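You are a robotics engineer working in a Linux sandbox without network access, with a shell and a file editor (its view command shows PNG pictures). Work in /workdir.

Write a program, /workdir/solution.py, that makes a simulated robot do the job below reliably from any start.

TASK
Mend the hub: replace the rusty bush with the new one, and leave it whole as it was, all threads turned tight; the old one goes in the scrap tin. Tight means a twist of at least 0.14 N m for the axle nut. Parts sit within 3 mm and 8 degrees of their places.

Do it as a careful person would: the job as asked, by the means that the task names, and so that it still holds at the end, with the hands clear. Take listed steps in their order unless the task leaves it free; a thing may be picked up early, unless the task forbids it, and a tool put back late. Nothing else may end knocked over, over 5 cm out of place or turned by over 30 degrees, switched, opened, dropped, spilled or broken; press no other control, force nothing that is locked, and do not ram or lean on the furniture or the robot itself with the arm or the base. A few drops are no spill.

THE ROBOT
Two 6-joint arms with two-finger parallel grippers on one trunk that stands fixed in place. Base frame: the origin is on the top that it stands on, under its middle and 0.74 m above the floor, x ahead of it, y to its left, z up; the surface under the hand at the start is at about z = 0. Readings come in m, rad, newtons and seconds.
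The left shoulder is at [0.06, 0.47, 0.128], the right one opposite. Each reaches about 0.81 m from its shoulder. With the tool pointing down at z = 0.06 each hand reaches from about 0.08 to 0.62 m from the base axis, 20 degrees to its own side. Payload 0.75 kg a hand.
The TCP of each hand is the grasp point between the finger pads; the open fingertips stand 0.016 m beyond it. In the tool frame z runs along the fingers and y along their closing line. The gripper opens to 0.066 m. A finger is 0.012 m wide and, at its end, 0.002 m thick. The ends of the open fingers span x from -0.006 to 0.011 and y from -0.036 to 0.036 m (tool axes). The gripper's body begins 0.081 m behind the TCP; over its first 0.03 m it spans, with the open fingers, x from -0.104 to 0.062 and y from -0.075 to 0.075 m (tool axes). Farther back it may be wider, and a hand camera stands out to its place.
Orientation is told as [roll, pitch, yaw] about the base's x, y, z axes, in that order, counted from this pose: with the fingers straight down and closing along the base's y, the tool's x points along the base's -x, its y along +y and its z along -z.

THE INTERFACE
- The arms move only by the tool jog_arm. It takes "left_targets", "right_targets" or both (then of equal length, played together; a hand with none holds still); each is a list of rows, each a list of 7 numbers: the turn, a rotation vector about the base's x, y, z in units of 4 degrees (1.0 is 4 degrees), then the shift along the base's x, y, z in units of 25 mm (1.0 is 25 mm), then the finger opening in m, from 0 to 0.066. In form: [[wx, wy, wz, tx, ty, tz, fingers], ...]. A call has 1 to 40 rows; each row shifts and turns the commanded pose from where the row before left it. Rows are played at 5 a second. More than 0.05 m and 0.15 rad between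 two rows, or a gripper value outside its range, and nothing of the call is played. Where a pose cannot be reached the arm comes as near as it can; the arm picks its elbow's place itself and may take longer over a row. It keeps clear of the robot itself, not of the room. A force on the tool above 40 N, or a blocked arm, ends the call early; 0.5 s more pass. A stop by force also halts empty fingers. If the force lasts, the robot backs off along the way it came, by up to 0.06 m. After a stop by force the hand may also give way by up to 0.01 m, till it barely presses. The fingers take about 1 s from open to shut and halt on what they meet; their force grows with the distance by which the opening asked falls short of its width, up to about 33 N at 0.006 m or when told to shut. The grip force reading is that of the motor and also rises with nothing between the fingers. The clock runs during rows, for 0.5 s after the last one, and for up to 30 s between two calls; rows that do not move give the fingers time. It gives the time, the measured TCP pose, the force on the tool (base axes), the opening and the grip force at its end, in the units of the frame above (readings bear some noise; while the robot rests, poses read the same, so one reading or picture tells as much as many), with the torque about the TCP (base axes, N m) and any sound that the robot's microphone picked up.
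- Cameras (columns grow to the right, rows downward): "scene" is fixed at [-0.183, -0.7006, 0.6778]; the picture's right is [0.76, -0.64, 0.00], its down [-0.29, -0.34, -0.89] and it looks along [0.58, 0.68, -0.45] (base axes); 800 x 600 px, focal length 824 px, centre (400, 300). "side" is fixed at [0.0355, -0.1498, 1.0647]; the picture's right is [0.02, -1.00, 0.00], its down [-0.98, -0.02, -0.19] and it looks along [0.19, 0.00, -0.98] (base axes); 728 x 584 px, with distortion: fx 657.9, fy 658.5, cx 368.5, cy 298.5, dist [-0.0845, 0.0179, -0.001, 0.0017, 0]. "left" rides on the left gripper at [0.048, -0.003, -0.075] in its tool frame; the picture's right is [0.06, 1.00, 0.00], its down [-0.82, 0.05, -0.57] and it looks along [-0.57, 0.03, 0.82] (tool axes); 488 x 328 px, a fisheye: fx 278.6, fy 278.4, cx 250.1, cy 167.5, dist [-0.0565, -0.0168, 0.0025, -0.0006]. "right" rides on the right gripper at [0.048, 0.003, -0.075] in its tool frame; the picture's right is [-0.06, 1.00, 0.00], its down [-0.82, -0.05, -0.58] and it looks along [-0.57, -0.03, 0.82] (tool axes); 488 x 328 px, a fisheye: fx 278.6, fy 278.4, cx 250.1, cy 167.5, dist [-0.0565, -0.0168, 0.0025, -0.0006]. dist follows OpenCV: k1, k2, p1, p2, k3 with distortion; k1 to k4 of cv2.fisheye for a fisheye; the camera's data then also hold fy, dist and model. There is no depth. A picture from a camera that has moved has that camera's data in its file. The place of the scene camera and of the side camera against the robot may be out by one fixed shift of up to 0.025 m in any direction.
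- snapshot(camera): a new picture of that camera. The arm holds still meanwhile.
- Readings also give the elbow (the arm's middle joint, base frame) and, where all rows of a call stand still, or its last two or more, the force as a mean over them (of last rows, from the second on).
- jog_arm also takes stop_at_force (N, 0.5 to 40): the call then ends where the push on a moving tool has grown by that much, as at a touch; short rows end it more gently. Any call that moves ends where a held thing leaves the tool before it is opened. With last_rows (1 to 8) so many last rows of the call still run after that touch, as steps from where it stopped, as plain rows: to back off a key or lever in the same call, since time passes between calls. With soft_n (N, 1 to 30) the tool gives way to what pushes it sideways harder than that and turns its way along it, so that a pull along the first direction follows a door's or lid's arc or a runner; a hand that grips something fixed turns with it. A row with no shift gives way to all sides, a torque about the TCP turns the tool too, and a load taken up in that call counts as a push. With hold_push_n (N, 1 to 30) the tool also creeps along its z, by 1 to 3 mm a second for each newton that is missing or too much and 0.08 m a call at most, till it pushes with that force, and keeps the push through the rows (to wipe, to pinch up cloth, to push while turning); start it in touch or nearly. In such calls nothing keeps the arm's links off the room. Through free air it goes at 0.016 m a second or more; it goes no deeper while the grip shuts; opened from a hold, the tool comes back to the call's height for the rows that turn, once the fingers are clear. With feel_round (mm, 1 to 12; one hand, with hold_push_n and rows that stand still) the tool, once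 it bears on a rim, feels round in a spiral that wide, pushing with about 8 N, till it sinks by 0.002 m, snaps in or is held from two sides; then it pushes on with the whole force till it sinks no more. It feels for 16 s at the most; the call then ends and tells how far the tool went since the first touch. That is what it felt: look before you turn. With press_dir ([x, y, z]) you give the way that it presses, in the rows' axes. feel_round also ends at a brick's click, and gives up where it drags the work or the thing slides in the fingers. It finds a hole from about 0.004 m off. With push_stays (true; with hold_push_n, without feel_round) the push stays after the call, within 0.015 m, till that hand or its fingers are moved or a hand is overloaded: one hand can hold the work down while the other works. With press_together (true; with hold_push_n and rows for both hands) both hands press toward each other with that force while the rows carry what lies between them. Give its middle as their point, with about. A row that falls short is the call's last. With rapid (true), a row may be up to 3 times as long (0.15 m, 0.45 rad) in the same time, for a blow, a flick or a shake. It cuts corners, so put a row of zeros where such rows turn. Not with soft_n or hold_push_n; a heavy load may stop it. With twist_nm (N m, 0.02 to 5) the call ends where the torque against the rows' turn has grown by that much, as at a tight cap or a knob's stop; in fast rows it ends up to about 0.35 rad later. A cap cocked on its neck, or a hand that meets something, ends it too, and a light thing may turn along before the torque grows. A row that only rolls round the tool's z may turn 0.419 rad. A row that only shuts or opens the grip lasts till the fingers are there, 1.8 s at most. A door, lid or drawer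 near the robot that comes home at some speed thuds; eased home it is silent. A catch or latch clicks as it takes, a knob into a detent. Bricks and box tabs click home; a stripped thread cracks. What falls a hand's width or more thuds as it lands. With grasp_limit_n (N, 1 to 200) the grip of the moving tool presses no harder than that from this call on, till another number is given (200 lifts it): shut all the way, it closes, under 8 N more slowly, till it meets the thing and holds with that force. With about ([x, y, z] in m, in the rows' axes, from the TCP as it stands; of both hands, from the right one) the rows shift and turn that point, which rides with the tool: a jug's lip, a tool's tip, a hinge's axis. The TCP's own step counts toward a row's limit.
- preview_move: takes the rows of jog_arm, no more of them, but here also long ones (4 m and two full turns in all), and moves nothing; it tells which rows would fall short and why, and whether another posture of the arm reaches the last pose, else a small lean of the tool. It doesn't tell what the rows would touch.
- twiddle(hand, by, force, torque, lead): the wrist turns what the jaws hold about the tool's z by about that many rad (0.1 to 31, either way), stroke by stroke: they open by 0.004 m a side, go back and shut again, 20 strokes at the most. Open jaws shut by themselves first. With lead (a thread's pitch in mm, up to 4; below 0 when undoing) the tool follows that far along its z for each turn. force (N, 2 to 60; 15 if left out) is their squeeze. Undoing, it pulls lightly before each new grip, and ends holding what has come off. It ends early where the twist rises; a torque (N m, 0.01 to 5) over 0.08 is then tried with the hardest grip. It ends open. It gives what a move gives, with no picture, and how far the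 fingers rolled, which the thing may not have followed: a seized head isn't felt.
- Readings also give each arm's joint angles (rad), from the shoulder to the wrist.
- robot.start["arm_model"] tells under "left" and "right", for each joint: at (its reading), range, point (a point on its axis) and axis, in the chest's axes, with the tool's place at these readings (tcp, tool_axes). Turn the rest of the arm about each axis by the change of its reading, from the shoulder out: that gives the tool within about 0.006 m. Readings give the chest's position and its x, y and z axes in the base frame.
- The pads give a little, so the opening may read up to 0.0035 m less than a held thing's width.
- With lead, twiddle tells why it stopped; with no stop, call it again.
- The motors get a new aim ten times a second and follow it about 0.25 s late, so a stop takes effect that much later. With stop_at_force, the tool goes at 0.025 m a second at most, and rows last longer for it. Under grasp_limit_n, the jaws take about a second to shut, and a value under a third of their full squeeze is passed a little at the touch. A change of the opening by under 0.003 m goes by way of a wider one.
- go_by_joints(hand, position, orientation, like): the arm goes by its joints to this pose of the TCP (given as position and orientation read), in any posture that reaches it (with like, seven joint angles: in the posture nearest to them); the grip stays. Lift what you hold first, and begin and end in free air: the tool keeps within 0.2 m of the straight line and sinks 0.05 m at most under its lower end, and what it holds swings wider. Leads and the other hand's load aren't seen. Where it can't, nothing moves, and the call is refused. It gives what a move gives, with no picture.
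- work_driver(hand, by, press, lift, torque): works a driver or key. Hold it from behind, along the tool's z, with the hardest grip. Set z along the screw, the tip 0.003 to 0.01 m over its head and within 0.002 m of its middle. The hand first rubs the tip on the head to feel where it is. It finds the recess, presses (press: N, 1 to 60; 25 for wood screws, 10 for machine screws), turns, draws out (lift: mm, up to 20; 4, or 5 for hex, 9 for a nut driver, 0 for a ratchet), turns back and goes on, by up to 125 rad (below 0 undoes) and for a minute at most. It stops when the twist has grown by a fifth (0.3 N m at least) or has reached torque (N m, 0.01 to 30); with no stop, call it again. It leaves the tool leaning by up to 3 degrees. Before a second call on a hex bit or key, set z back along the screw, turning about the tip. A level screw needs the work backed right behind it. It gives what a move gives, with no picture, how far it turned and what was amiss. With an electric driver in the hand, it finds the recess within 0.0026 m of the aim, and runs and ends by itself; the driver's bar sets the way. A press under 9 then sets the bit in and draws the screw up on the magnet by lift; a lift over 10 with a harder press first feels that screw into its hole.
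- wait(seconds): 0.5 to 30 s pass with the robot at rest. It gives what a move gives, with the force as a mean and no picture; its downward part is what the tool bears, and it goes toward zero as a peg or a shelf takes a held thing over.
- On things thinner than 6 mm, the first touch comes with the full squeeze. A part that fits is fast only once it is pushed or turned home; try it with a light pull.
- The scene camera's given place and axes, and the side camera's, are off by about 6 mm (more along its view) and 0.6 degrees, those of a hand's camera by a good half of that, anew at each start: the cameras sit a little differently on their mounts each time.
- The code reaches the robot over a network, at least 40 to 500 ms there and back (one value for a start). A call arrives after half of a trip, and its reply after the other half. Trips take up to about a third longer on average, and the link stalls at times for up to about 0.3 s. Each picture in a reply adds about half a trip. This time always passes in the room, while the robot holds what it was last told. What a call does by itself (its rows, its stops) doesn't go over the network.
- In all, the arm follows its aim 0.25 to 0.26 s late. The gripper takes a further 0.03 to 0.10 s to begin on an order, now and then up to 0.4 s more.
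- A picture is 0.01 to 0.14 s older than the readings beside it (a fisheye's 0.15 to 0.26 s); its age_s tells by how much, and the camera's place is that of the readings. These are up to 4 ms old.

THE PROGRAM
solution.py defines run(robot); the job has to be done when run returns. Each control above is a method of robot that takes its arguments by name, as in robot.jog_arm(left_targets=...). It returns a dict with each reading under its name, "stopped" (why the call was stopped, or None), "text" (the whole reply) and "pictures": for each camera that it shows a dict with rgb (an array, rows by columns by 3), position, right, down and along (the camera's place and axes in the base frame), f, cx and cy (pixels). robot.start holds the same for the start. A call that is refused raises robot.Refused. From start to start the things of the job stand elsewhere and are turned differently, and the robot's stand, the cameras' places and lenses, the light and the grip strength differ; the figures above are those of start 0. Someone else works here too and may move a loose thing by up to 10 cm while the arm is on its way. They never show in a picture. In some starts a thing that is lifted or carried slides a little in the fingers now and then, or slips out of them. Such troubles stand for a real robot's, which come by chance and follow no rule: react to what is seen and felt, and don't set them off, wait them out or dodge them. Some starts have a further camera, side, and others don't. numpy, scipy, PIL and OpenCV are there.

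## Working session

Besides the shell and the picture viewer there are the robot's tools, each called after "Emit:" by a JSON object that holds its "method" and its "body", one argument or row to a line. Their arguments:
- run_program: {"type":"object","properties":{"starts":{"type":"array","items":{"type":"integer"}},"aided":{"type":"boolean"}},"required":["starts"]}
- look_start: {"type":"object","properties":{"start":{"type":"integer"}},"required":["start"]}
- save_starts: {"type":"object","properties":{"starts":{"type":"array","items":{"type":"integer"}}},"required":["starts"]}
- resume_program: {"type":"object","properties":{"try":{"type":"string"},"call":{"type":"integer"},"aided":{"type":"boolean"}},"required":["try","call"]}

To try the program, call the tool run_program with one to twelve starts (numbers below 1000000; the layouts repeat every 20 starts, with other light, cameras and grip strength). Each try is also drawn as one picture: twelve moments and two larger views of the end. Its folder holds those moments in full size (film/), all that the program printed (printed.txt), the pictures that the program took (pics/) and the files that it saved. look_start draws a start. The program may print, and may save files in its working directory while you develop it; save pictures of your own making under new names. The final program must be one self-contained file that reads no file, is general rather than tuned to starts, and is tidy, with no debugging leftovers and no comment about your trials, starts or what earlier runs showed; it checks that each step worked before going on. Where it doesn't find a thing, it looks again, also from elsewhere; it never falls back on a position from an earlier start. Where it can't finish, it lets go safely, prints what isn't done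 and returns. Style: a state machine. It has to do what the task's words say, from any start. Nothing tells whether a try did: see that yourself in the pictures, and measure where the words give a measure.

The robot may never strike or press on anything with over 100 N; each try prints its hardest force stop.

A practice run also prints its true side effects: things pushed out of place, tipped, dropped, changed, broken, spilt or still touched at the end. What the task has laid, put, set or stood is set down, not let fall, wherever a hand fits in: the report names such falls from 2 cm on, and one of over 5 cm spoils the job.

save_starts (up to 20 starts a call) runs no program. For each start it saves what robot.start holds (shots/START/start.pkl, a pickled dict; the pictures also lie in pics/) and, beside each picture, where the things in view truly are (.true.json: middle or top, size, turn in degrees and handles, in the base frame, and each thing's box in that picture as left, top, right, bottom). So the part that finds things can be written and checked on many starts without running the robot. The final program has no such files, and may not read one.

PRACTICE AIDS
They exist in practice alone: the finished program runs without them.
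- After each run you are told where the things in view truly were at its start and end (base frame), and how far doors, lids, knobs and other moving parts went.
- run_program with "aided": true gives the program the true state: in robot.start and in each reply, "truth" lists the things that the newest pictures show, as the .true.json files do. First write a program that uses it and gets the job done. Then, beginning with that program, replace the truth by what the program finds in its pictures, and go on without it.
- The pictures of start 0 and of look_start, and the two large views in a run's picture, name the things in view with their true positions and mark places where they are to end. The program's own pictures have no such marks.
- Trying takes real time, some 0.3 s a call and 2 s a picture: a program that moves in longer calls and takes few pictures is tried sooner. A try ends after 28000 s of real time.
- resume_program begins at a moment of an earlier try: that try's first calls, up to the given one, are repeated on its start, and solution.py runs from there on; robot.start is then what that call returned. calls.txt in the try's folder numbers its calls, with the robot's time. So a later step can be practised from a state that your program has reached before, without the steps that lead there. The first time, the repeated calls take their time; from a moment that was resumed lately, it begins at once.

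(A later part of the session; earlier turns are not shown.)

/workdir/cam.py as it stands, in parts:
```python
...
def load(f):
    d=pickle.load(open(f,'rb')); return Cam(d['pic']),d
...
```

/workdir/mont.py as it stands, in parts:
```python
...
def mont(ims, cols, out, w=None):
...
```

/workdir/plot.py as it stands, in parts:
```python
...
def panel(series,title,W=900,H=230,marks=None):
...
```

```bash
cd /workdir; ls; ls runs; cat build.sh; cat src/a_base.py src/b_cam.py
```

```text
build.sh
cam.py
e.py
geo.py
lib0.py
mont.py
pics
plot.py
runs
shots
solution.py
src
start0
t.py
t2.py
t3.py
v
002_start1
003_start13
004_start13
005_start13
005_start14
006_start14
cat src/a_base.py src/b_cam.py src/c_models.py src/d_arm.py src/dev.py e.py > solution.py
python3 -c "import solution"
import cv2
import numpy as np
from scipy.optimize import least_squares
from scipy.spatial.transform import Rotation

MM = 1e-3
DEG = np.pi / 180
UP = np.array([0.0, 0.0, 1.0])
FINGERS_DOWN = np.diag([-1.0, 1.0, -1.0])
OPEN = 0.066
TIP = 0.016


def unit(v):
    return v / (np.linalg.norm(v, axis=-1, keepdims=True) + 1e-12)


def turn(vector):
    return cv2.Rodrigues(np.asarray(vector, float))[0]


def turn_vector(R):
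    return Rotation.from_matrix(R).as_rotvec()


def about_z(angle):
    return turn(UP * angle)


def wrap(angle, period=2 * np.pi):
    return (angle + period / 2) % period - period / 2


def heading(v):
    return float(np.arctan2(v[1], v[0]))


def toward(angle):
    return np.array([np.cos(angle), np.sin(angle), 0.0])


def at_height(p, z):
    return np.array([p[0], p[1], z])


def apart(a, b):
    return float(np.hypot(a[0] - b[0], a[1] - b[1]))


def tool_axes(yaw, lean=0.0):
    """Tool axes with the camera looking toward yaw and the fingers leaning that way."""
    return about_z(yaw) @ turn([0, -lean, 0]) @ FINGERS_DOWN


class Kinematics:
    """The six moving joints of one arm, from the model that the robot gives."""

    def __init__(self, start, name):
        model = start['arm_model'][name]
        chest, axes = np.array(start['chest position']), np.array(start['chest axes']).T
        self.used = [i for i, (lo, hi) in enumerate(model['range']) if hi > lo]
        self.at = np.array(model['at'])[self.used]
        self.range = np.array(model['range'])[self.used]
        self.points = np.array(model['point'])[self.used] @ axes.T + chest
        self.axes = unit(np.array(model['axis'])[self.used] @ axes.T)
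        self.tcp = axes @ model['tcp'] + chest
        self.tool = axes @ Rotation.from_matrix(np.array(model['tool_axes']).T).as_matrix()
        self.shoulder = self.points[1]
        self.hand = np.linalg.norm(self.tcp - self.points[4])
        self.span = sum(np.linalg.norm(self.points[i] - self.points[j]) for i, j in ((1, 2), (2, 4)))

    def forward(self, q):
        """TCP, tool axes and Jacobian (shift over turn)."""
        R, t = np.eye(3), np.zeros(3)
        points, axes = [], []
        for point, axis, angle in zip(self.points, self.axes, q - self.at):
            points.append(R @ point + t)
            axes.append(R @ axis)
            R = R @ turn(axis * angle)
            t = points[-1] - R @ point
        p = R @ self.tcp + t
        return p, R @ self.tool, np.vstack([np.cross(axes, p - np.array(points)).T, np.array(axes).T])

    def inverse(self, p, R, q):
        q = np.array(q, float)
        for _ in range(60):
            now, axes, J = self.forward(q)
            error = np.r_[p - now, turn_vector(R @ axes.T)]
            if np.abs(error).max() < 1e-6:
                break
            step = np.linalg.solve(J.T @ J + 1e-6 * np.eye(6), J.T @ error)
            q += step * min(1.0, 0.25 / np.abs(step).max())
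        return q

    def stretch(self, p, R):
        """Distance from shoulder to wrist as a share of the straight arm."""
        return np.linalg.norm(p - R[:, 2] * self.hand - self.shoulder) / self.span

    def bearing(self, p):
        return heading(p - self.shoulder)

    def lean_for(self, p, stretch=0.96):
        """The least outward lean with which the arm reaches p with a bent elbow."""
        for lean in np.arange(0, 60, 0.5) * DEG:
            if self.stretch(p, tool_axes(self.bearing(p), lean)) <= stretch:
                break
        return lean


class View:
    """One picture of a fisheye hand camera. Pixel centres lie on whole numbers."""

    def __init__(self, picture):
        self.rgb = np.asarray(picture['rgb'])
        self.image = self.rgb.astype(np.float32)
        self.focal = np.array([picture['f'], picture.get('fy', picture['f'])])
        self.middle = np.array([picture['cx'], picture['cy']]) - 0.5
        self.dist = np.asarray(picture['dist'], float)
        self.p = np.array(picture['position'], float)
        axes = np.array([picture['right'], picture['down'], picture['along']], float).T
        self.R = Rotation.from_matrix(axes).as_matrix()
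        self.clear = self.lens_mask()

    def lens_mask(self):
        rows, columns = np.indices(self.rgb.shape[:2])
        mask = np.hypot(columns - self.middle[0], rows - self.middle[1]) < 0.88 * self.focal[0]
        mask[:3] = mask[-3:] = mask[:, :3] = mask[:, -3:] = False
        return mask

    def bend(self, angle):
        a, k = angle * angle, self.dist
        return 1 + a * (k[0] + a * (k[1] + a * (k[2] + a * k[3])))

    def pixel(self, X):
        """Pixels of points given in the camera's axes."""
        r = np.hypot(X[..., 0], X[..., 1]) + 1e-12
        angle = np.minimum(np.arctan2(r, X[..., 2]), 1.4)
        return X[..., :2] * (angle * self.bend(angle) / r)[..., None] * self.focal + self.middle

    def project(self, P):
        return self.pixel((P - self.p) @ self.R)

    def ray(self, uv):
        xy = (np.asarray(uv, float) - self.middle) / self.focal
        r = np.hypot(xy[..., 0], xy[..., 1]) + 1e-12
        angle = r
        for _ in range(12):
            angle = r / self.bend(angle)
        return np.concatenate([xy * (np.sin(angle) / r)[..., None], np.cos(angle)[..., None]], -1) @ self.R.T

    def on_level(self, uv, z):
        ray = self.ray(uv)
        return self.p + ray * ((z - self.p[2]) / ray[..., 2])[..., None]

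    def sees(self, uv):
        rows, columns = self.clear.shape
        at = np.clip(np.round(uv), 0, [columns - 1, rows - 1]).astype(int)
        return self.clear[at[..., 1], at[..., 0]]

    def colours(self, uv, image=None):
        flat = np.asarray(uv, np.float32).reshape(-1, 2)
        count = len(flat)
        flat = np.resize(flat, (-(-count // 512), 512, 2))
        out = cv2.remap(self.image if image is None else image, flat[..., 0], flat[..., 1],
                        cv2.INTER_CUBIC, borderMode=cv2.BORDER_REPLICATE)
        return out.reshape((-1,) + out.shape[2:])[:count].reshape(np.shape(uv)[:-1] + out.shape[2:])

    def normals(self, P, N, T):
        """Pixels of edge points and the edge's normals there, on the side of N."""
        uv = self.project(P)
        t = unit(self.project(P + T * 1e-4) - uv)
        n = np.stack([t[:, 1], -t[:, 0]], 1)
        return uv, n * np.where(((self.project(P + N * 1e-4) - uv) * n).sum(1) < 0, -1, 1)[:, None]

    def edges(self, uv, n, reach, sign=0):
        """Offset, strength and polarity of the best edge along each normal."""
        s = np.arange(-reach - 1.5, reach + 1.51, 0.5)
        t = np.stack([-n[:, 1], n[:, 0]], 1)
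        line = uv[:, None] + n[:, None] * s[None, :, None]
        profile = sum(self.colours(line + t[:, None] * k) for k in (-0.7, 0, 0.7)) / 3
        slope, s = profile[:, 2:] - profile[:, :-2], s[1:-1]
        g = np.sqrt((slope ** 2).mean(2))
        g = np.where(slope.mean(2) * np.reshape(sign, (-1, 1)) >= 0, g, 0)
        peak = (g[:, 1:-1] >= g[:, :-2]) & (g[:, 1:-1] > g[:, 2:])
        best = np.argmax(np.where(peak, g[:, 1:-1] * np.exp(-0.5 * (s[1:-1] / reach) ** 2), 0), 1) + 1
        row = np.arange(len(uv))
        a, b, c = g[row, best - 1], g[row, best], g[row, best + 1]
        offset = s[best] + 0.5 * np.clip(0.5 * (a - c) / np.minimum(a - 2 * b + c, -1e-6), -1, 1)
        return offset, np.where(peak.any(1), b, 0), np.sign(slope[row, best].mean(1))


def finger_edges(gap):
    """Points, outward normals and tangents of the fingers' outlines, in tool axes."""
    P, N, T = [], [], []
    for side in (-1, 1):
        near, far, root, outer, back = (np.array([x, side * (gap / 2 / MM + y), z]) * MM for x, y, z in (
            (9.0, 0.05, 16.07), (-1.5, 0.05, 16.07), (-14.85, 2.98, -30), (9.0, -0.4, 16.07), (15.55, 12.17, -15)))
        for a, b, normal, share in ((near, far, [0, -side, 0], np.linspace(0.25, 0.75, 8)),
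                                    (far, root, [0, -side, 0], np.linspace(0.06, 0.95, 24)),
                                    (outer, back, [0, side, 0], np.linspace(0.08, 0.95, 20))):
            P.append(a + (b - a) * share[:, None])
            N.append(np.tile(normal, (len(share), 1)))
            T.append(np.tile(unit(b - a), (len(share), 1)))
    return np.concatenate(P), np.concatenate(N), np.concatenate(T)


def finger_mask(view, tool_p, tool_R, gap):
    """The pixels that the fingers cover."""
    mask = np.zeros(view.clear.shape, np.uint8)
    for side in (-1, 1):
        corners = np.array([(-27, 5.6, -72), (-1.5, 0, 16), (9, 0, 16), (17, 15, -22), (27, 17, -27),
                            (29, 40, -30), (29, 60, -60), (10, 40, -72)]) * MM
        corners[:, 1] = side * (corners[:, 1] + gap / 2)
        rim = np.concatenate([np.linspace(a, b, 8) for a, b in zip(corners, np.roll(corners, -1, 0))])
        cv2.fillPoly(mask, [np.round(view.project(rim @ tool_R.T + tool_p)).astype(np.int32)], 1)
    return cv2.dilate(mask, np.ones((5, 5), np.uint8)) > 0


def fit_mount(view, mount, gap):
    """The camera's true place and axes in the tool frame, from the fingers' outlines, and the share that fits."""
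    P, N, T = finger_edges(gap)
    x = np.zeros(6)

    def place(x):
        view.p, view.R = mount[0] + x[:3] * MM, mount[1] @ turn(x[3:] * MM)
        return view.project(P)

    for reach in (20, 12, 6, 3, 2):
        place(x)
        uv, n = view.normals(P, N, T)
        offset, strength, _ = view.edges(uv, n, reach, 1)
        seen, ok = uv + n * offset[:, None], strength > 6
        x = least_squares(lambda x: np.r_[((place(x) - seen) * n).sum(1)[ok] / 0.5, x / [3, 3, 5, 4, 4, 4]],
                          x, loss='cauchy', f_scale=max(1.0, reach / 3)).x
    share = np.mean(ok & (np.abs(((place(x) - seen) * n).sum(1)) < 0.6))
    return (view.p, view.R), share
```

```bash
cd /workdir; cat src/c_models.py src/d_arm.py src/dev.py e.py; cat plot.py mont.py
```

```text
BOARD = 0.012
PLATE = 0.110
BOSS_TOP = 0.125
NUT_SEAT = 0.139
AXLE_TOP = 0.154
BUSH_TOP = 0.102
PIN_CIRCLE = 0.03625


def circle(radius, z, count, centre=(0, 0), first=0.0, side=1):
    """Points and normals of a level circle; side -1 makes it a hole."""
    a = first + np.arange(count) * 2 * np.pi / count
    N = np.stack([np.cos(a), np.sin(a), 0 * a], 1)
    return N * radius + [centre[0], centre[1], z], N * side


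def polygon(corners, shares):
    step = np.roll(corners, -1, 0) - corners
    P = np.concatenate([corners + step * share for share in shares])
    return P, np.tile(unit(np.cross(step, UP)), (len(shares), 1))


def hexagon(radius, z, centre=(0, 0), first=0.0, shares=(0.3, 0.5, 0.7)):
    return polygon(circle(radius, z, 6, centre, first)[0], shares)


class Shape:
    """Level edges of a thing in its own frame.

    An edge is 'top' (of a wall: used where the wall faces away), 'foot' (used where it faces the camera)
    or 'flat' (always used). Blocks are upright cylinders (x, y, radius, low, high) that hide edges.
    """

    def __init__(self, edges, blocks=()):
        self.P = np.concatenate([edge[0][0] for edge in edges])
        self.N = np.concatenate([edge[0][1] for edge in edges])
        self.kind, self.name, self.sign = (np.concatenate([[edge[k]] * len(edge[0][0]) for edge in edges])
                                           for k in (1, 2, 3))
        self.blocks = blocks

    def visible(self, eye):
        sight = eye - self.P
        facing = (unit(sight) * self.N).sum(1)
        ok = np.where(self.kind == 'top', facing < 0.05, (self.kind == 'flat') | (facing > 0.05))
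        for x, y, radius, low, high in self.blocks:
            for z in np.linspace(low, high, 8):
                k = (z - self.P[:, 2]) / sight[:, 2]
                Q = self.P + sight * k[:, None]
                ok &= (z < self.P[:, 2] + 0.002) | (np.hypot(Q[:, 0] - x, Q[:, 1] - y) > radius)
        return ok


def sprocket_shape(stack_top):
    """The sprocket about the middle of its plate's top, under whatever stands up to stack_top over it."""
    corners = [radius * toward(2.46 * DEG + k * 2 * np.pi / 34 + width / 2 / radius) for k in range(34)
               for radius, width in ((0.06414, -0.0055), (0.069, -0.0039), (0.069, 0.0039), (0.06414, 0.0055))]
    edges = [(polygon(np.array(corners), (0.5,)), 'top', 'teeth', 0)]
    for k in range(4):
        edges.append((circle(0.007, 0, 12, 0.04914 * toward(k * np.pi / 2), side=-1), 'top', 'holes', 0))
        edges.append((hexagon(0.00658, 0.0017, PIN_CIRCLE * toward((k + 0.5) * np.pi / 2), shares=(0.35, 0.65)),
                      'flat', 'bolts', 0))
    edges.append((circle(0.0205, 0.015, 36), 'top', 'boss', 0))
    edges.append((circle(0.0205, 0, 36), 'foot', 'boss', 0))
    return Shape(edges, [(0, 0, 0.0204, 0.001, 0.015), (0, 0, 0.012, 0.015, stack_top)])


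class Fit:
    """A thing's pose in a view, with the share of its visible edge points that the picture bears out."""

    def __init__(self, p, R, share=0.0, count=0):
        self.p, self.R, self.share, self.count = np.array(p, float), R, share, count

    @property
    def yaw(self):
        return heading(self.R[:, 0])

    @property
    def tilt(self):
        return float(np.arccos(np.clip(self.R[2, 2], -1, 1)))


def fit_shape(view, shape, guess, stages, shift=0.01, tilt=0.05, spin=0.1, level=None, anchor=None):
    """Pull a shape onto the picture's edges. Stages are (reach in px, edge names or None for all).

    shift, level (height), tilt and spin say how far the pose is expected to lie from anchor (or guess).
    """
    anchor = anchor or guess
    spread = np.array([shift, shift, level or shift, tilt, tilt, spin, 0.15])
    x = np.r_[guess.p - anchor.p, turn_vector(guess.R @ anchor.R.T), 0] / spread

    def pose(x):
        return anchor.p + x[:3] * spread[:3], turn(x[3:6] * spread[3:6]) @ anchor.R

    for reach, names in stages:
        p, R = pose(x)
        use = shape.visible((view.p - p) @ R) & view.sees(view.project(shape.P @ R.T + p))
        if names:
            use &= np.isin(shape.name, names)
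        if use.sum() < 8:
            return Fit(p, R)
        P, N = shape.P[use], shape.N[use]
        uv, n = view.normals(P @ R.T + p, N @ R.T, np.cross(UP, N) @ R.T)
        offset, strength, polarity = view.edges(uv, n, reach, shape.sign[use])
        seen, ok = uv + n * offset[:, None], strength > 2.5
        weight = ok * np.sqrt(np.minimum(strength / 10, 1))

        def miss(x):
            p, R = pose(x)
            return ((view.project(P @ R.T + p) - seen) * n).sum(1) + x[6] * spread[6] * polarity

        scale = max(0.4, reach / 4)
        for _ in range(6):
            r = miss(x)
            J = np.stack([(miss(x + step) - r) / 1e-3 for step in np.eye(7) * 1e-3], 1)
            w = weight ** 2 / (1 + (r / scale) ** 2) / (2 * scale) ** 2
            x = x - np.linalg.solve(J.T @ (J * w[:, None]) + np.eye(7), J.T @ (w * r) + x)
    return Fit(*pose(x), float(np.mean(ok & (np.abs(miss(x)) < 0.7))), int(use.sum()))


def contrast(view, image, inner, outer, places):
    """How much brighter the inner points are than the outer ones, for the pattern set at each place."""
    a, b = view.project(inner + places[:, None]), view.project(outer + places[:, None])
    seen = view.sees(a) & view.sees(b)
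    gain = np.clip(view.colours(a, image) - view.colours(b, image), -30, 40) * seen
    return gain.sum(1) / np.maximum(seen.sum(1), 0.6 * len(inner))


def grid(centre, half, step, heights=(0.0,)):
    axis = np.arange(-half, half + step / 2, step)
    return np.stack(np.meshgrid(axis, axis, heights), -1).reshape(-1, 3) + centre


def find_sprocket(view, guess, stack_top, radius=0.02, yaw_known=True):
    """The best fit of the sprocket within radius of the guess."""
    shape = sprocket_shape(stack_top)
    image = cv2.GaussianBlur(view.image[..., 0], (0, 0), 1.2)
    inner, outer = circle(0.060, 0, 40)[0], circle(0.073, 0, 40)[0]
    places = grid(guess.p, radius, 0.003, (-0.012, 0, 0.012))
    middle = places[np.argmax(contrast(view, image, inner @ guess.R.T, outer @ guess.R.T, places))]
    for k in range(4):
        hole = 0.04914 * toward(k * np.pi / 2)
        inner = np.vstack([inner, circle(0.010, 0, 8, hole)[0]])
        outer = np.vstack([outer, circle(0.004, 0, 8, hole)[0]])
    places = grid(middle, 0.006, 0.002, np.arange(-2, 3) * 0.006)
    tries = []
    for spin in np.arange(-12, 12.1, 3) * DEG if yaw_known else np.arange(-45, 45, 3) * DEG:
        R = guess.R @ about_z(spin)
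        score = contrast(view, image, inner @ R.T, outer @ R.T, places)
        tries.append((score.max(), Fit(places[score.argmax()], R)))
    rough = max(tries, key=lambda item: item[0])[1]
    plain = ('holes', 'bolts', 'boss')
    rough = fit_shape(view, shape, rough, ((5, plain), (3, plain), (2, plain)), tilt=0.06)
    fits = [fit_shape(view, shape, Fit(rough.p, rough.R @ about_z(spin)), ((3, None), (2, None), (1.5, None)))
            for spin in ((0,) if yaw_known else (0, np.pi / 2))]
    return max(fits, key=lambda fit: fit.share)


class Arm:
    """One arm. Poses given to it and told by it are true ones: the readings with a correction from the camera."""

    PLAY = np.array([0.002, 0.006, 0.004, 0.004, 0.005, 0.004])

    def __init__(self, rig, name):
        self.rig, self.name = rig, name
        self.kin = Kinematics(rig.state, name)
        self.shift, self.twist = np.zeros(3), np.eye(3)
        self.opening = min(OPEN, self.gap + 0.0005)
        self.lag = np.zeros(6)
        p, R = self.read()
        view = View(rig.state['pictures'][name])
        self.told_mount = self.mount = (R.T @ (view.p - p), R.T @ view.R)

    def value(self, key):
        return self.rig.state[self.name + '_' + key]

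    def read(self):
        axes = Rotation.from_euler('xyz', self.value('orientation')).as_matrix() @ FINGERS_DOWN
        return np.array(self.value('position')), axes

    @property
    def p(self):
        return self.read()[0] + self.shift

    @property
    def R(self):
        return self.twist @ self.read()[1]

    @property
    def gap(self):
        return self.value('finger_gap')

    @property
    def q(self):
        return self.kin.inverse(*self.read(), np.array(self.value('joint angles'))[self.kin.used])

    def look(self):
        """A new picture, with the camera where it truly is as far as known, and the fingers masked."""
        self.rig.call('jog_arm', **{self.name + '_targets': [[0, 0, 0, 0, 0, 0, self.opening]]})
        view = View(self.rig.call('snapshot', camera=self.name)['pictures'][self.name])
        view.tool_p, view.tool_R = self.p, self.R
        view.p, view.R = view.tool_p + view.tool_R @ self.mount[0], view.tool_R @ self.mount[1]
        view.clear &= ~finger_mask(view, view.tool_p, view.tool_R, self.gap)
        return view

    def correct(self, seen, true):
        """Take over the correction under which a thing seen at one pose lies at its true pose."""
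        change = true.R @ seen.R.T
        p = true.p + change @ (self.p - seen.p)
        self.twist, self.shift = change @ self.twist, p - self.read()[0]

    def play(self, shift, spin, opening=None, speed=0.03, rest=0, **options):
        """Shift and turn the commanded pose along a straight line."""
        if opening is not None:
            self.opening = float(np.clip(opening, 0, OPEN))
        count = int(np.clip(np.ceil(max(np.linalg.norm(shift) / speed, np.linalg.norm(spin) / 0.14)), 1, 40 - rest))
        row = [float(v) for v in np.r_[np.divide(spin, 4 * DEG), np.divide(shift, 0.025)] / count]
        rows = [row + [self.opening]] * count + [[0.0] * 6 + [self.opening]] * rest
        return self.rig.call('jog_arm', **{self.name + '_targets': rows}, **options)

    def move(self, p, R=None, **options):
        """One straight move that also takes up each joint's friction lag."""
        R = self.R if R is None else R
        q = self.q
        goal = self.kin.inverse(p - self.shift, self.twist.T @ R, q)
        way = goal - q
        lag = self.PLAY * np.clip(way / 0.0008, -1, 1)
        a, A, _ = self.kin.forward(q + self.lag)
        b, B, _ = self.kin.forward(goal + lag)
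        reply = self.play(b - a, turn_vector(B @ A.T), **options)
        moved = self.q - q
        self.lag = np.where(np.abs(moved) > 0.003, self.PLAY * np.sign(moved),
                            np.clip(way + lag - moved, -self.PLAY, self.PLAY))
        return reply

    def settle(self, p, R, within=0.5 * MM, tries=4, **options):
        for _ in range(tries):
            self.move(p, R, **options)
            if np.linalg.norm(self.p - p) < within and np.linalg.norm(turn_vector(R @ self.R.T)) < 0.5 * DEG:
                return True
        return False

    def fingers(self, opening, **options):
        return self.play(np.zeros(3), np.zeros(3), opening, rest=1, **options)


class Rig:
    def __init__(self, robot):
        self.robot = robot
        self.state = dict(robot.start)
        self.left, self.right = Arm(self, 'left'), Arm(self, 'right')

    def call(self, control, **arguments):
        reply = getattr(self.robot, control)(**arguments)
        self.state.update(reply)
        return reply


import pickle
np.set_printoptions(precision=4, suppress=True, linewidth=200)
_look = Arm.look
_n = [0]
def _dev_look(self):
    v = _look(self)
    d = dict(v.__dict__); d.pop('image')
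    pickle.dump(dict(view=d, arm=self.name, state={k: x for k, x in self.rig.state.items() if k not in ('pictures', 'text')}, shift=self.shift, twist=self.twist, mount=self.mount), open(f'snap{_n[0]:03d}.pkl', 'wb'))
    cv2.imwrite(f'snap{_n[0]:03d}.png', v.rgb[..., ::-1]); v.number = _n[0]; _n[0] += 1
    return v
Arm.look = _dev_look
_call = Rig.call
_c = [0]
def _dev_call(self, control, **a):
    r = _call(self, control, **a); _c[0] += 1
    h = a.get('hand') or a.get('camera') or ('left' if 'left_targets' in a else 'right')
    if h not in ('left', 'right'): h = 'left'
    s = self.state; arm = getattr(self, h)
    extra = {k: v for k, v in r.items() if not k.startswith(('left_', 'right_', 'chest')) and k not in ('stopped', 'text', 'time', 'pictures', 'truth') and 'joints allow' not in k}
    with open('trace.txt', 'a') as f:
        print(_c[0], f"{s['time']:.1f}", control[:4], h[0], np.round(arm.p * 1000, 1), np.round(np.degrees(Rotation.from_matrix(arm.R @ FINGERS_DOWN).as_euler('xyz')), 1), 'F', s[h + '_contact_force'], 'Tz', s[h + '_torque'][2], 'gap', round(s[h + '_finger_gap'] * 1000, 1), s[h + '_grip_force'],
              {k: v for k, v in a.items() if 'targets' not in k and k not in ('hand', 'camera')} or '', r.get('stopped') or '', extra or '', f'snap{_n[0]}' if control == 'snapshot' else '', file=f)
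    return r
Rig.call = _dev_call
_print = print
def say(*a):
    _print(f'[{_c[0]}]', *a)
    with open('trace.txt', 'a') as f: _print('   #', *a, file=f)
def show(arm, tag=''):
    s = arm.rig.state; h = arm.name
    say(tag, np.round(arm.p * 1000, 1), np.round(np.degrees(Rotation.from_matrix(arm.R @ FINGERS_DOWN).as_euler('xyz')), 1), 'F', s[h + '_contact_force'], 'Tz', s[h + '_torque'][2], 'gap', round(arm.gap * 1000, 1), s[h + '_grip_force'], s.get('stopped') or '')
def truth(rig, name):
    return [t for t in rig.state.get('truth', []) if t['name'] == name]


def run(robot):
    rig = Rig(robot); L, Rr = rig.left, rig.right
    Rr.move(np.array([0.28, -0.40, 0.28]), tool_axes(0.3))
    log = []
    cp, cR = L.read()
    def go(p, R, tag, w=None, **k):
        nonlocal cp, cR
        L.play(p - cp, w if w is not None else np.zeros(3) if R is cR else turn_vector(R @ cR.T), **k); cp, cR = p, R
        rec(tag)
    def rec(tag):
        q = L.q; qc = L.kin.inverse(cp, cR, q)
        log.append(dict(tag=tag, t=rig.state['time'], q=q, qc=qc, p=L.read()[0], cp=cp, F=L.value('contact_force'), raw=L.value('joint angles'), stopped=rig.state['stopped']))
    p0 = np.array([0.40, 0.06, 0.17]); az = L.kin.bearing(p0)
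    go(p0, tool_axes(az), 'start')
    for ax, st in ((toward(az), 0.5), (toward(az + np.pi / 2), 0.5), (-UP, 1.5)):
        for s in (1, -1):
            for i in range(14):
                go(cp + ax * s * st * MM, cR, 'small')
    for rep in range(3):
        go(p0 + UP * 0.02, cR, 'up'); go(p0, cR, 'down', speed=0.003)
    for w in (-2.0, 1, 1, 1, 1, -4, 4, -4, 2):
        go(cp, about_z(w) @ cR, 'roll', w=UP * w)
    for i in range(16):
        w = turn_vector(about_z(0)) + toward(az) * 0.001
        go(cp, turn(w) @ cR, 'tilt', w=w)
    pickle.dump(log, open('log.pkl', 'wb'))
import cv2, numpy as np
def panel(series,title,W=900,H=230,marks=None):
    im=np.full((H,W,3),255,np.uint8); allv=np.concatenate([np.asarray(s,float) for s in series]); lo,hi=allv.min(),allv.max()+1e-9
    cols=[(200,0,0),(0,0,220),(0,150,0),(150,0,150),(0,150,150)]
    step=10**np.floor(np.log10((hi-lo)/2)); step*=2 if (hi-lo)/step>10 else 1
    for v in np.arange(np.ceil(lo/step),hi/step)*step:
        y=int(H-10-(v-lo)/(hi-lo)*(H-20)); cv2.line(im,(40,y),(W,y),(220,220,220),1); cv2.putText(im,f'{v:.3g}',(0,y+4),0,0.4,(0,0,0),1)
    for s,c in zip(series,cols):
        pts=np.array([(40+i*(W-50)/max(1,len(s)-1),H-10-(v-lo)/(hi-lo)*(H-20)) for i,v in enumerate(s)]).astype(np.int32)
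        cv2.polylines(im,[pts],False,c,1,cv2.LINE_AA)
        for p in pts: cv2.circle(im,tuple(int(a) for a in p),2,c,-1)
    cv2.putText(im,title,(45,14),0,0.5,(0,0,0),1); return im
import sys, cv2, numpy as np
def mont(ims, cols, out, w=None):
    ims=[cv2.imread(i) if isinstance(i,str) else i for i in ims]
    if w: ims=[cv2.resize(i,(w,int(i.shape[0]*w/i.shape[1])),interpolation=cv2.INTER_AREA if w<i.shape[1] else cv2.INTER_CUBIC) for i in ims]
    H=max(i.shape[0] for i in ims); W=max(i.shape[1] for i in ims)
    rows=(len(ims)+cols-1)//cols
    M=np.zeros((rows*H,cols*W,3),np.uint8)
    for k,i in enumerate(ims):
        r,c=divmod(k,cols); M[r*H:r*H+i.shape[0],c*W:c*W+i.shape[1]]=i
    cv2.imwrite(out,M)
if __name__=='__main__':
    mont(sys.argv[4:],int(sys.argv[2]),sys.argv[1],int(sys.argv[3]) or None)
```

```bash
cd /workdir; cat > t4.py <<'E'
import pickle, numpy as np, cv2
from plot import panel
from mont import mont
log=pickle.load(open('runs/006_start14/log.pkl','rb'))
p=np.array([l['p'] for l in log]); cp=np.array([l['cp'] for l in log])
az=np.arctan2(0.06-0.47,0.4-0.06)
u=np.array([np.cos(az),np.sin(az),0]); v=np.array([-np.sin(az),np.cos(az),0]); z=np.array([0,0,1.])
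ims=[]
for n,a in (('u',u),('v',v),('z',z)):
    ims.append(panel([(p-cp[0])@a*1000,(cp-cp[0])@a*1000],n,W=1400,H=260))
ims.append(panel([np.array([l['F'] for l in log])@u,np.array([l['F'] for l in log])@v,np.array([l['F'] for l in log])@z],'F',W=1400,H=260))
mont(ims,1,'v/a.png')
print([ (i,l['tag']) for i,l in enumerate(log) if i==0 or log[i-1]['tag']!=l['tag']])
E
python3 t4.py
```

```text
[(0, 'start'), (1, 'small'), (85, 'up'), (86, 'down'), (87, 'up'), (88, 'down'), (89, 'up'), (90, 'down'), (91, 'roll'), (100, 'tilt')]
```

View /workdir/v/a.png

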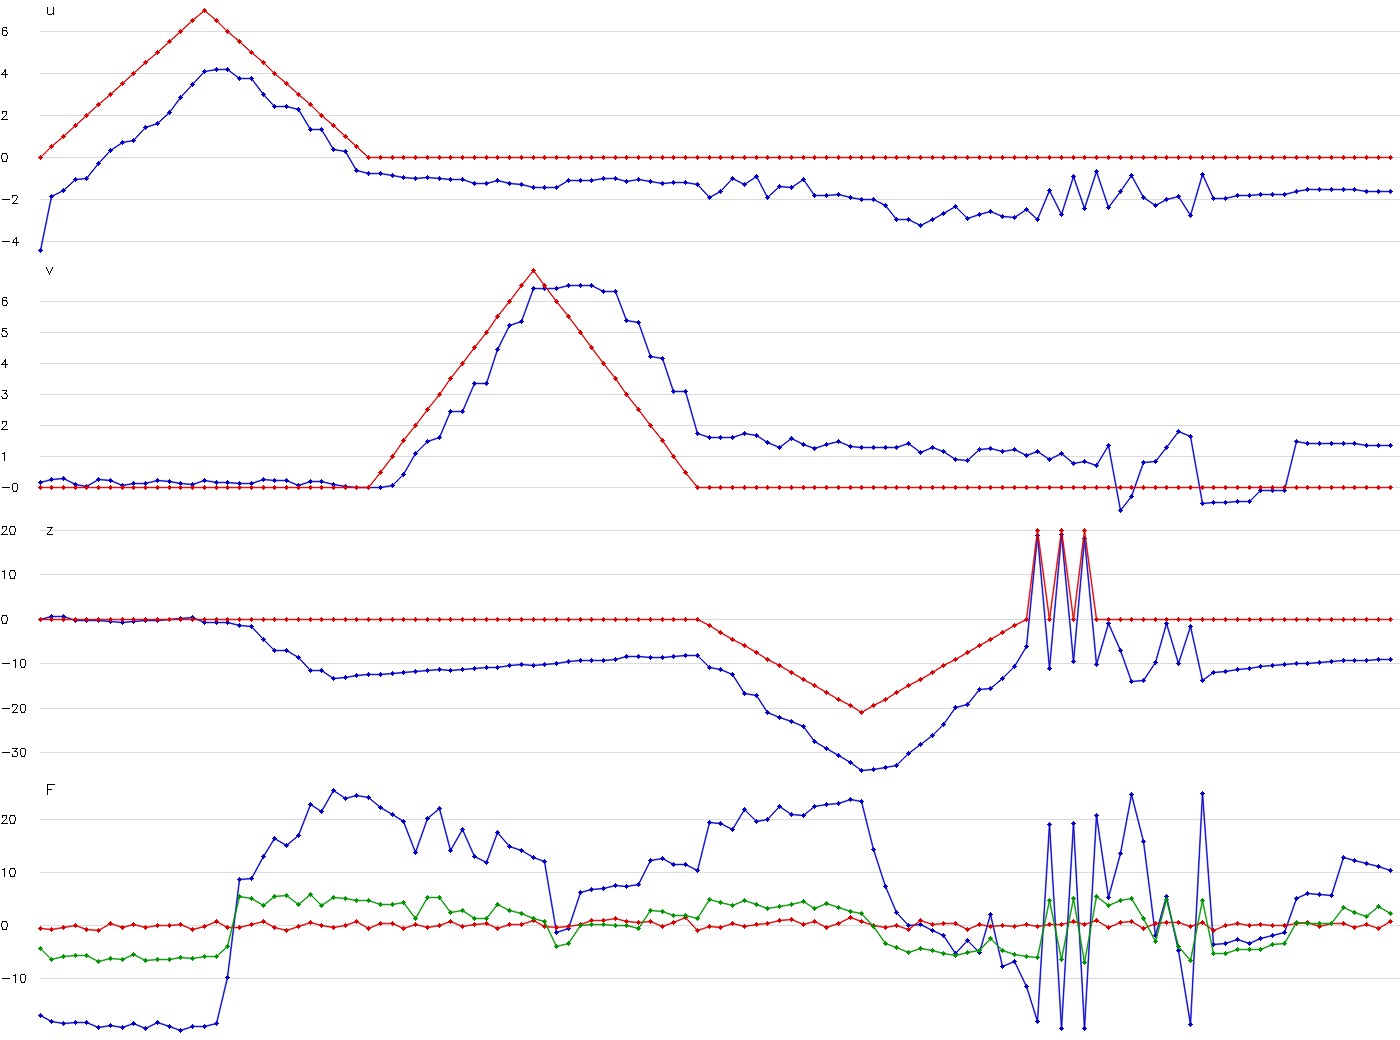

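```bash
cd /workdir; cat > t4.py <<'E'
import pickle, numpy as np, cv2
from plot import panel
from mont import mont
log=pickle.load(open('runs/006_start14/log.pkl','rb'))
q=np.array([l['q'] for l in log]); qc=np.array([l['qc'] for l in log]); raw=np.array([l['raw'] for l in log])[:,[0,1,3,4,5,6]]
ims=[]
for j in range(5):
    ims.append(panel([(q[:,j]-qc[0,j])*1000,(qc[:,j]-qc[0,j])*1000],f'q{j}',W=800,H=200))
    ims.append(panel([(qc[:,j]-q[:,j])*1000,(qc[:,j]-raw[:,j])*1000-np.mean(q[:,j]-raw[:,j])*1000],f'lag{j}',W=800,H=200))
mont(ims,2,'v/a.png')
E
python3 t4.py
```

```text
(no output)
```

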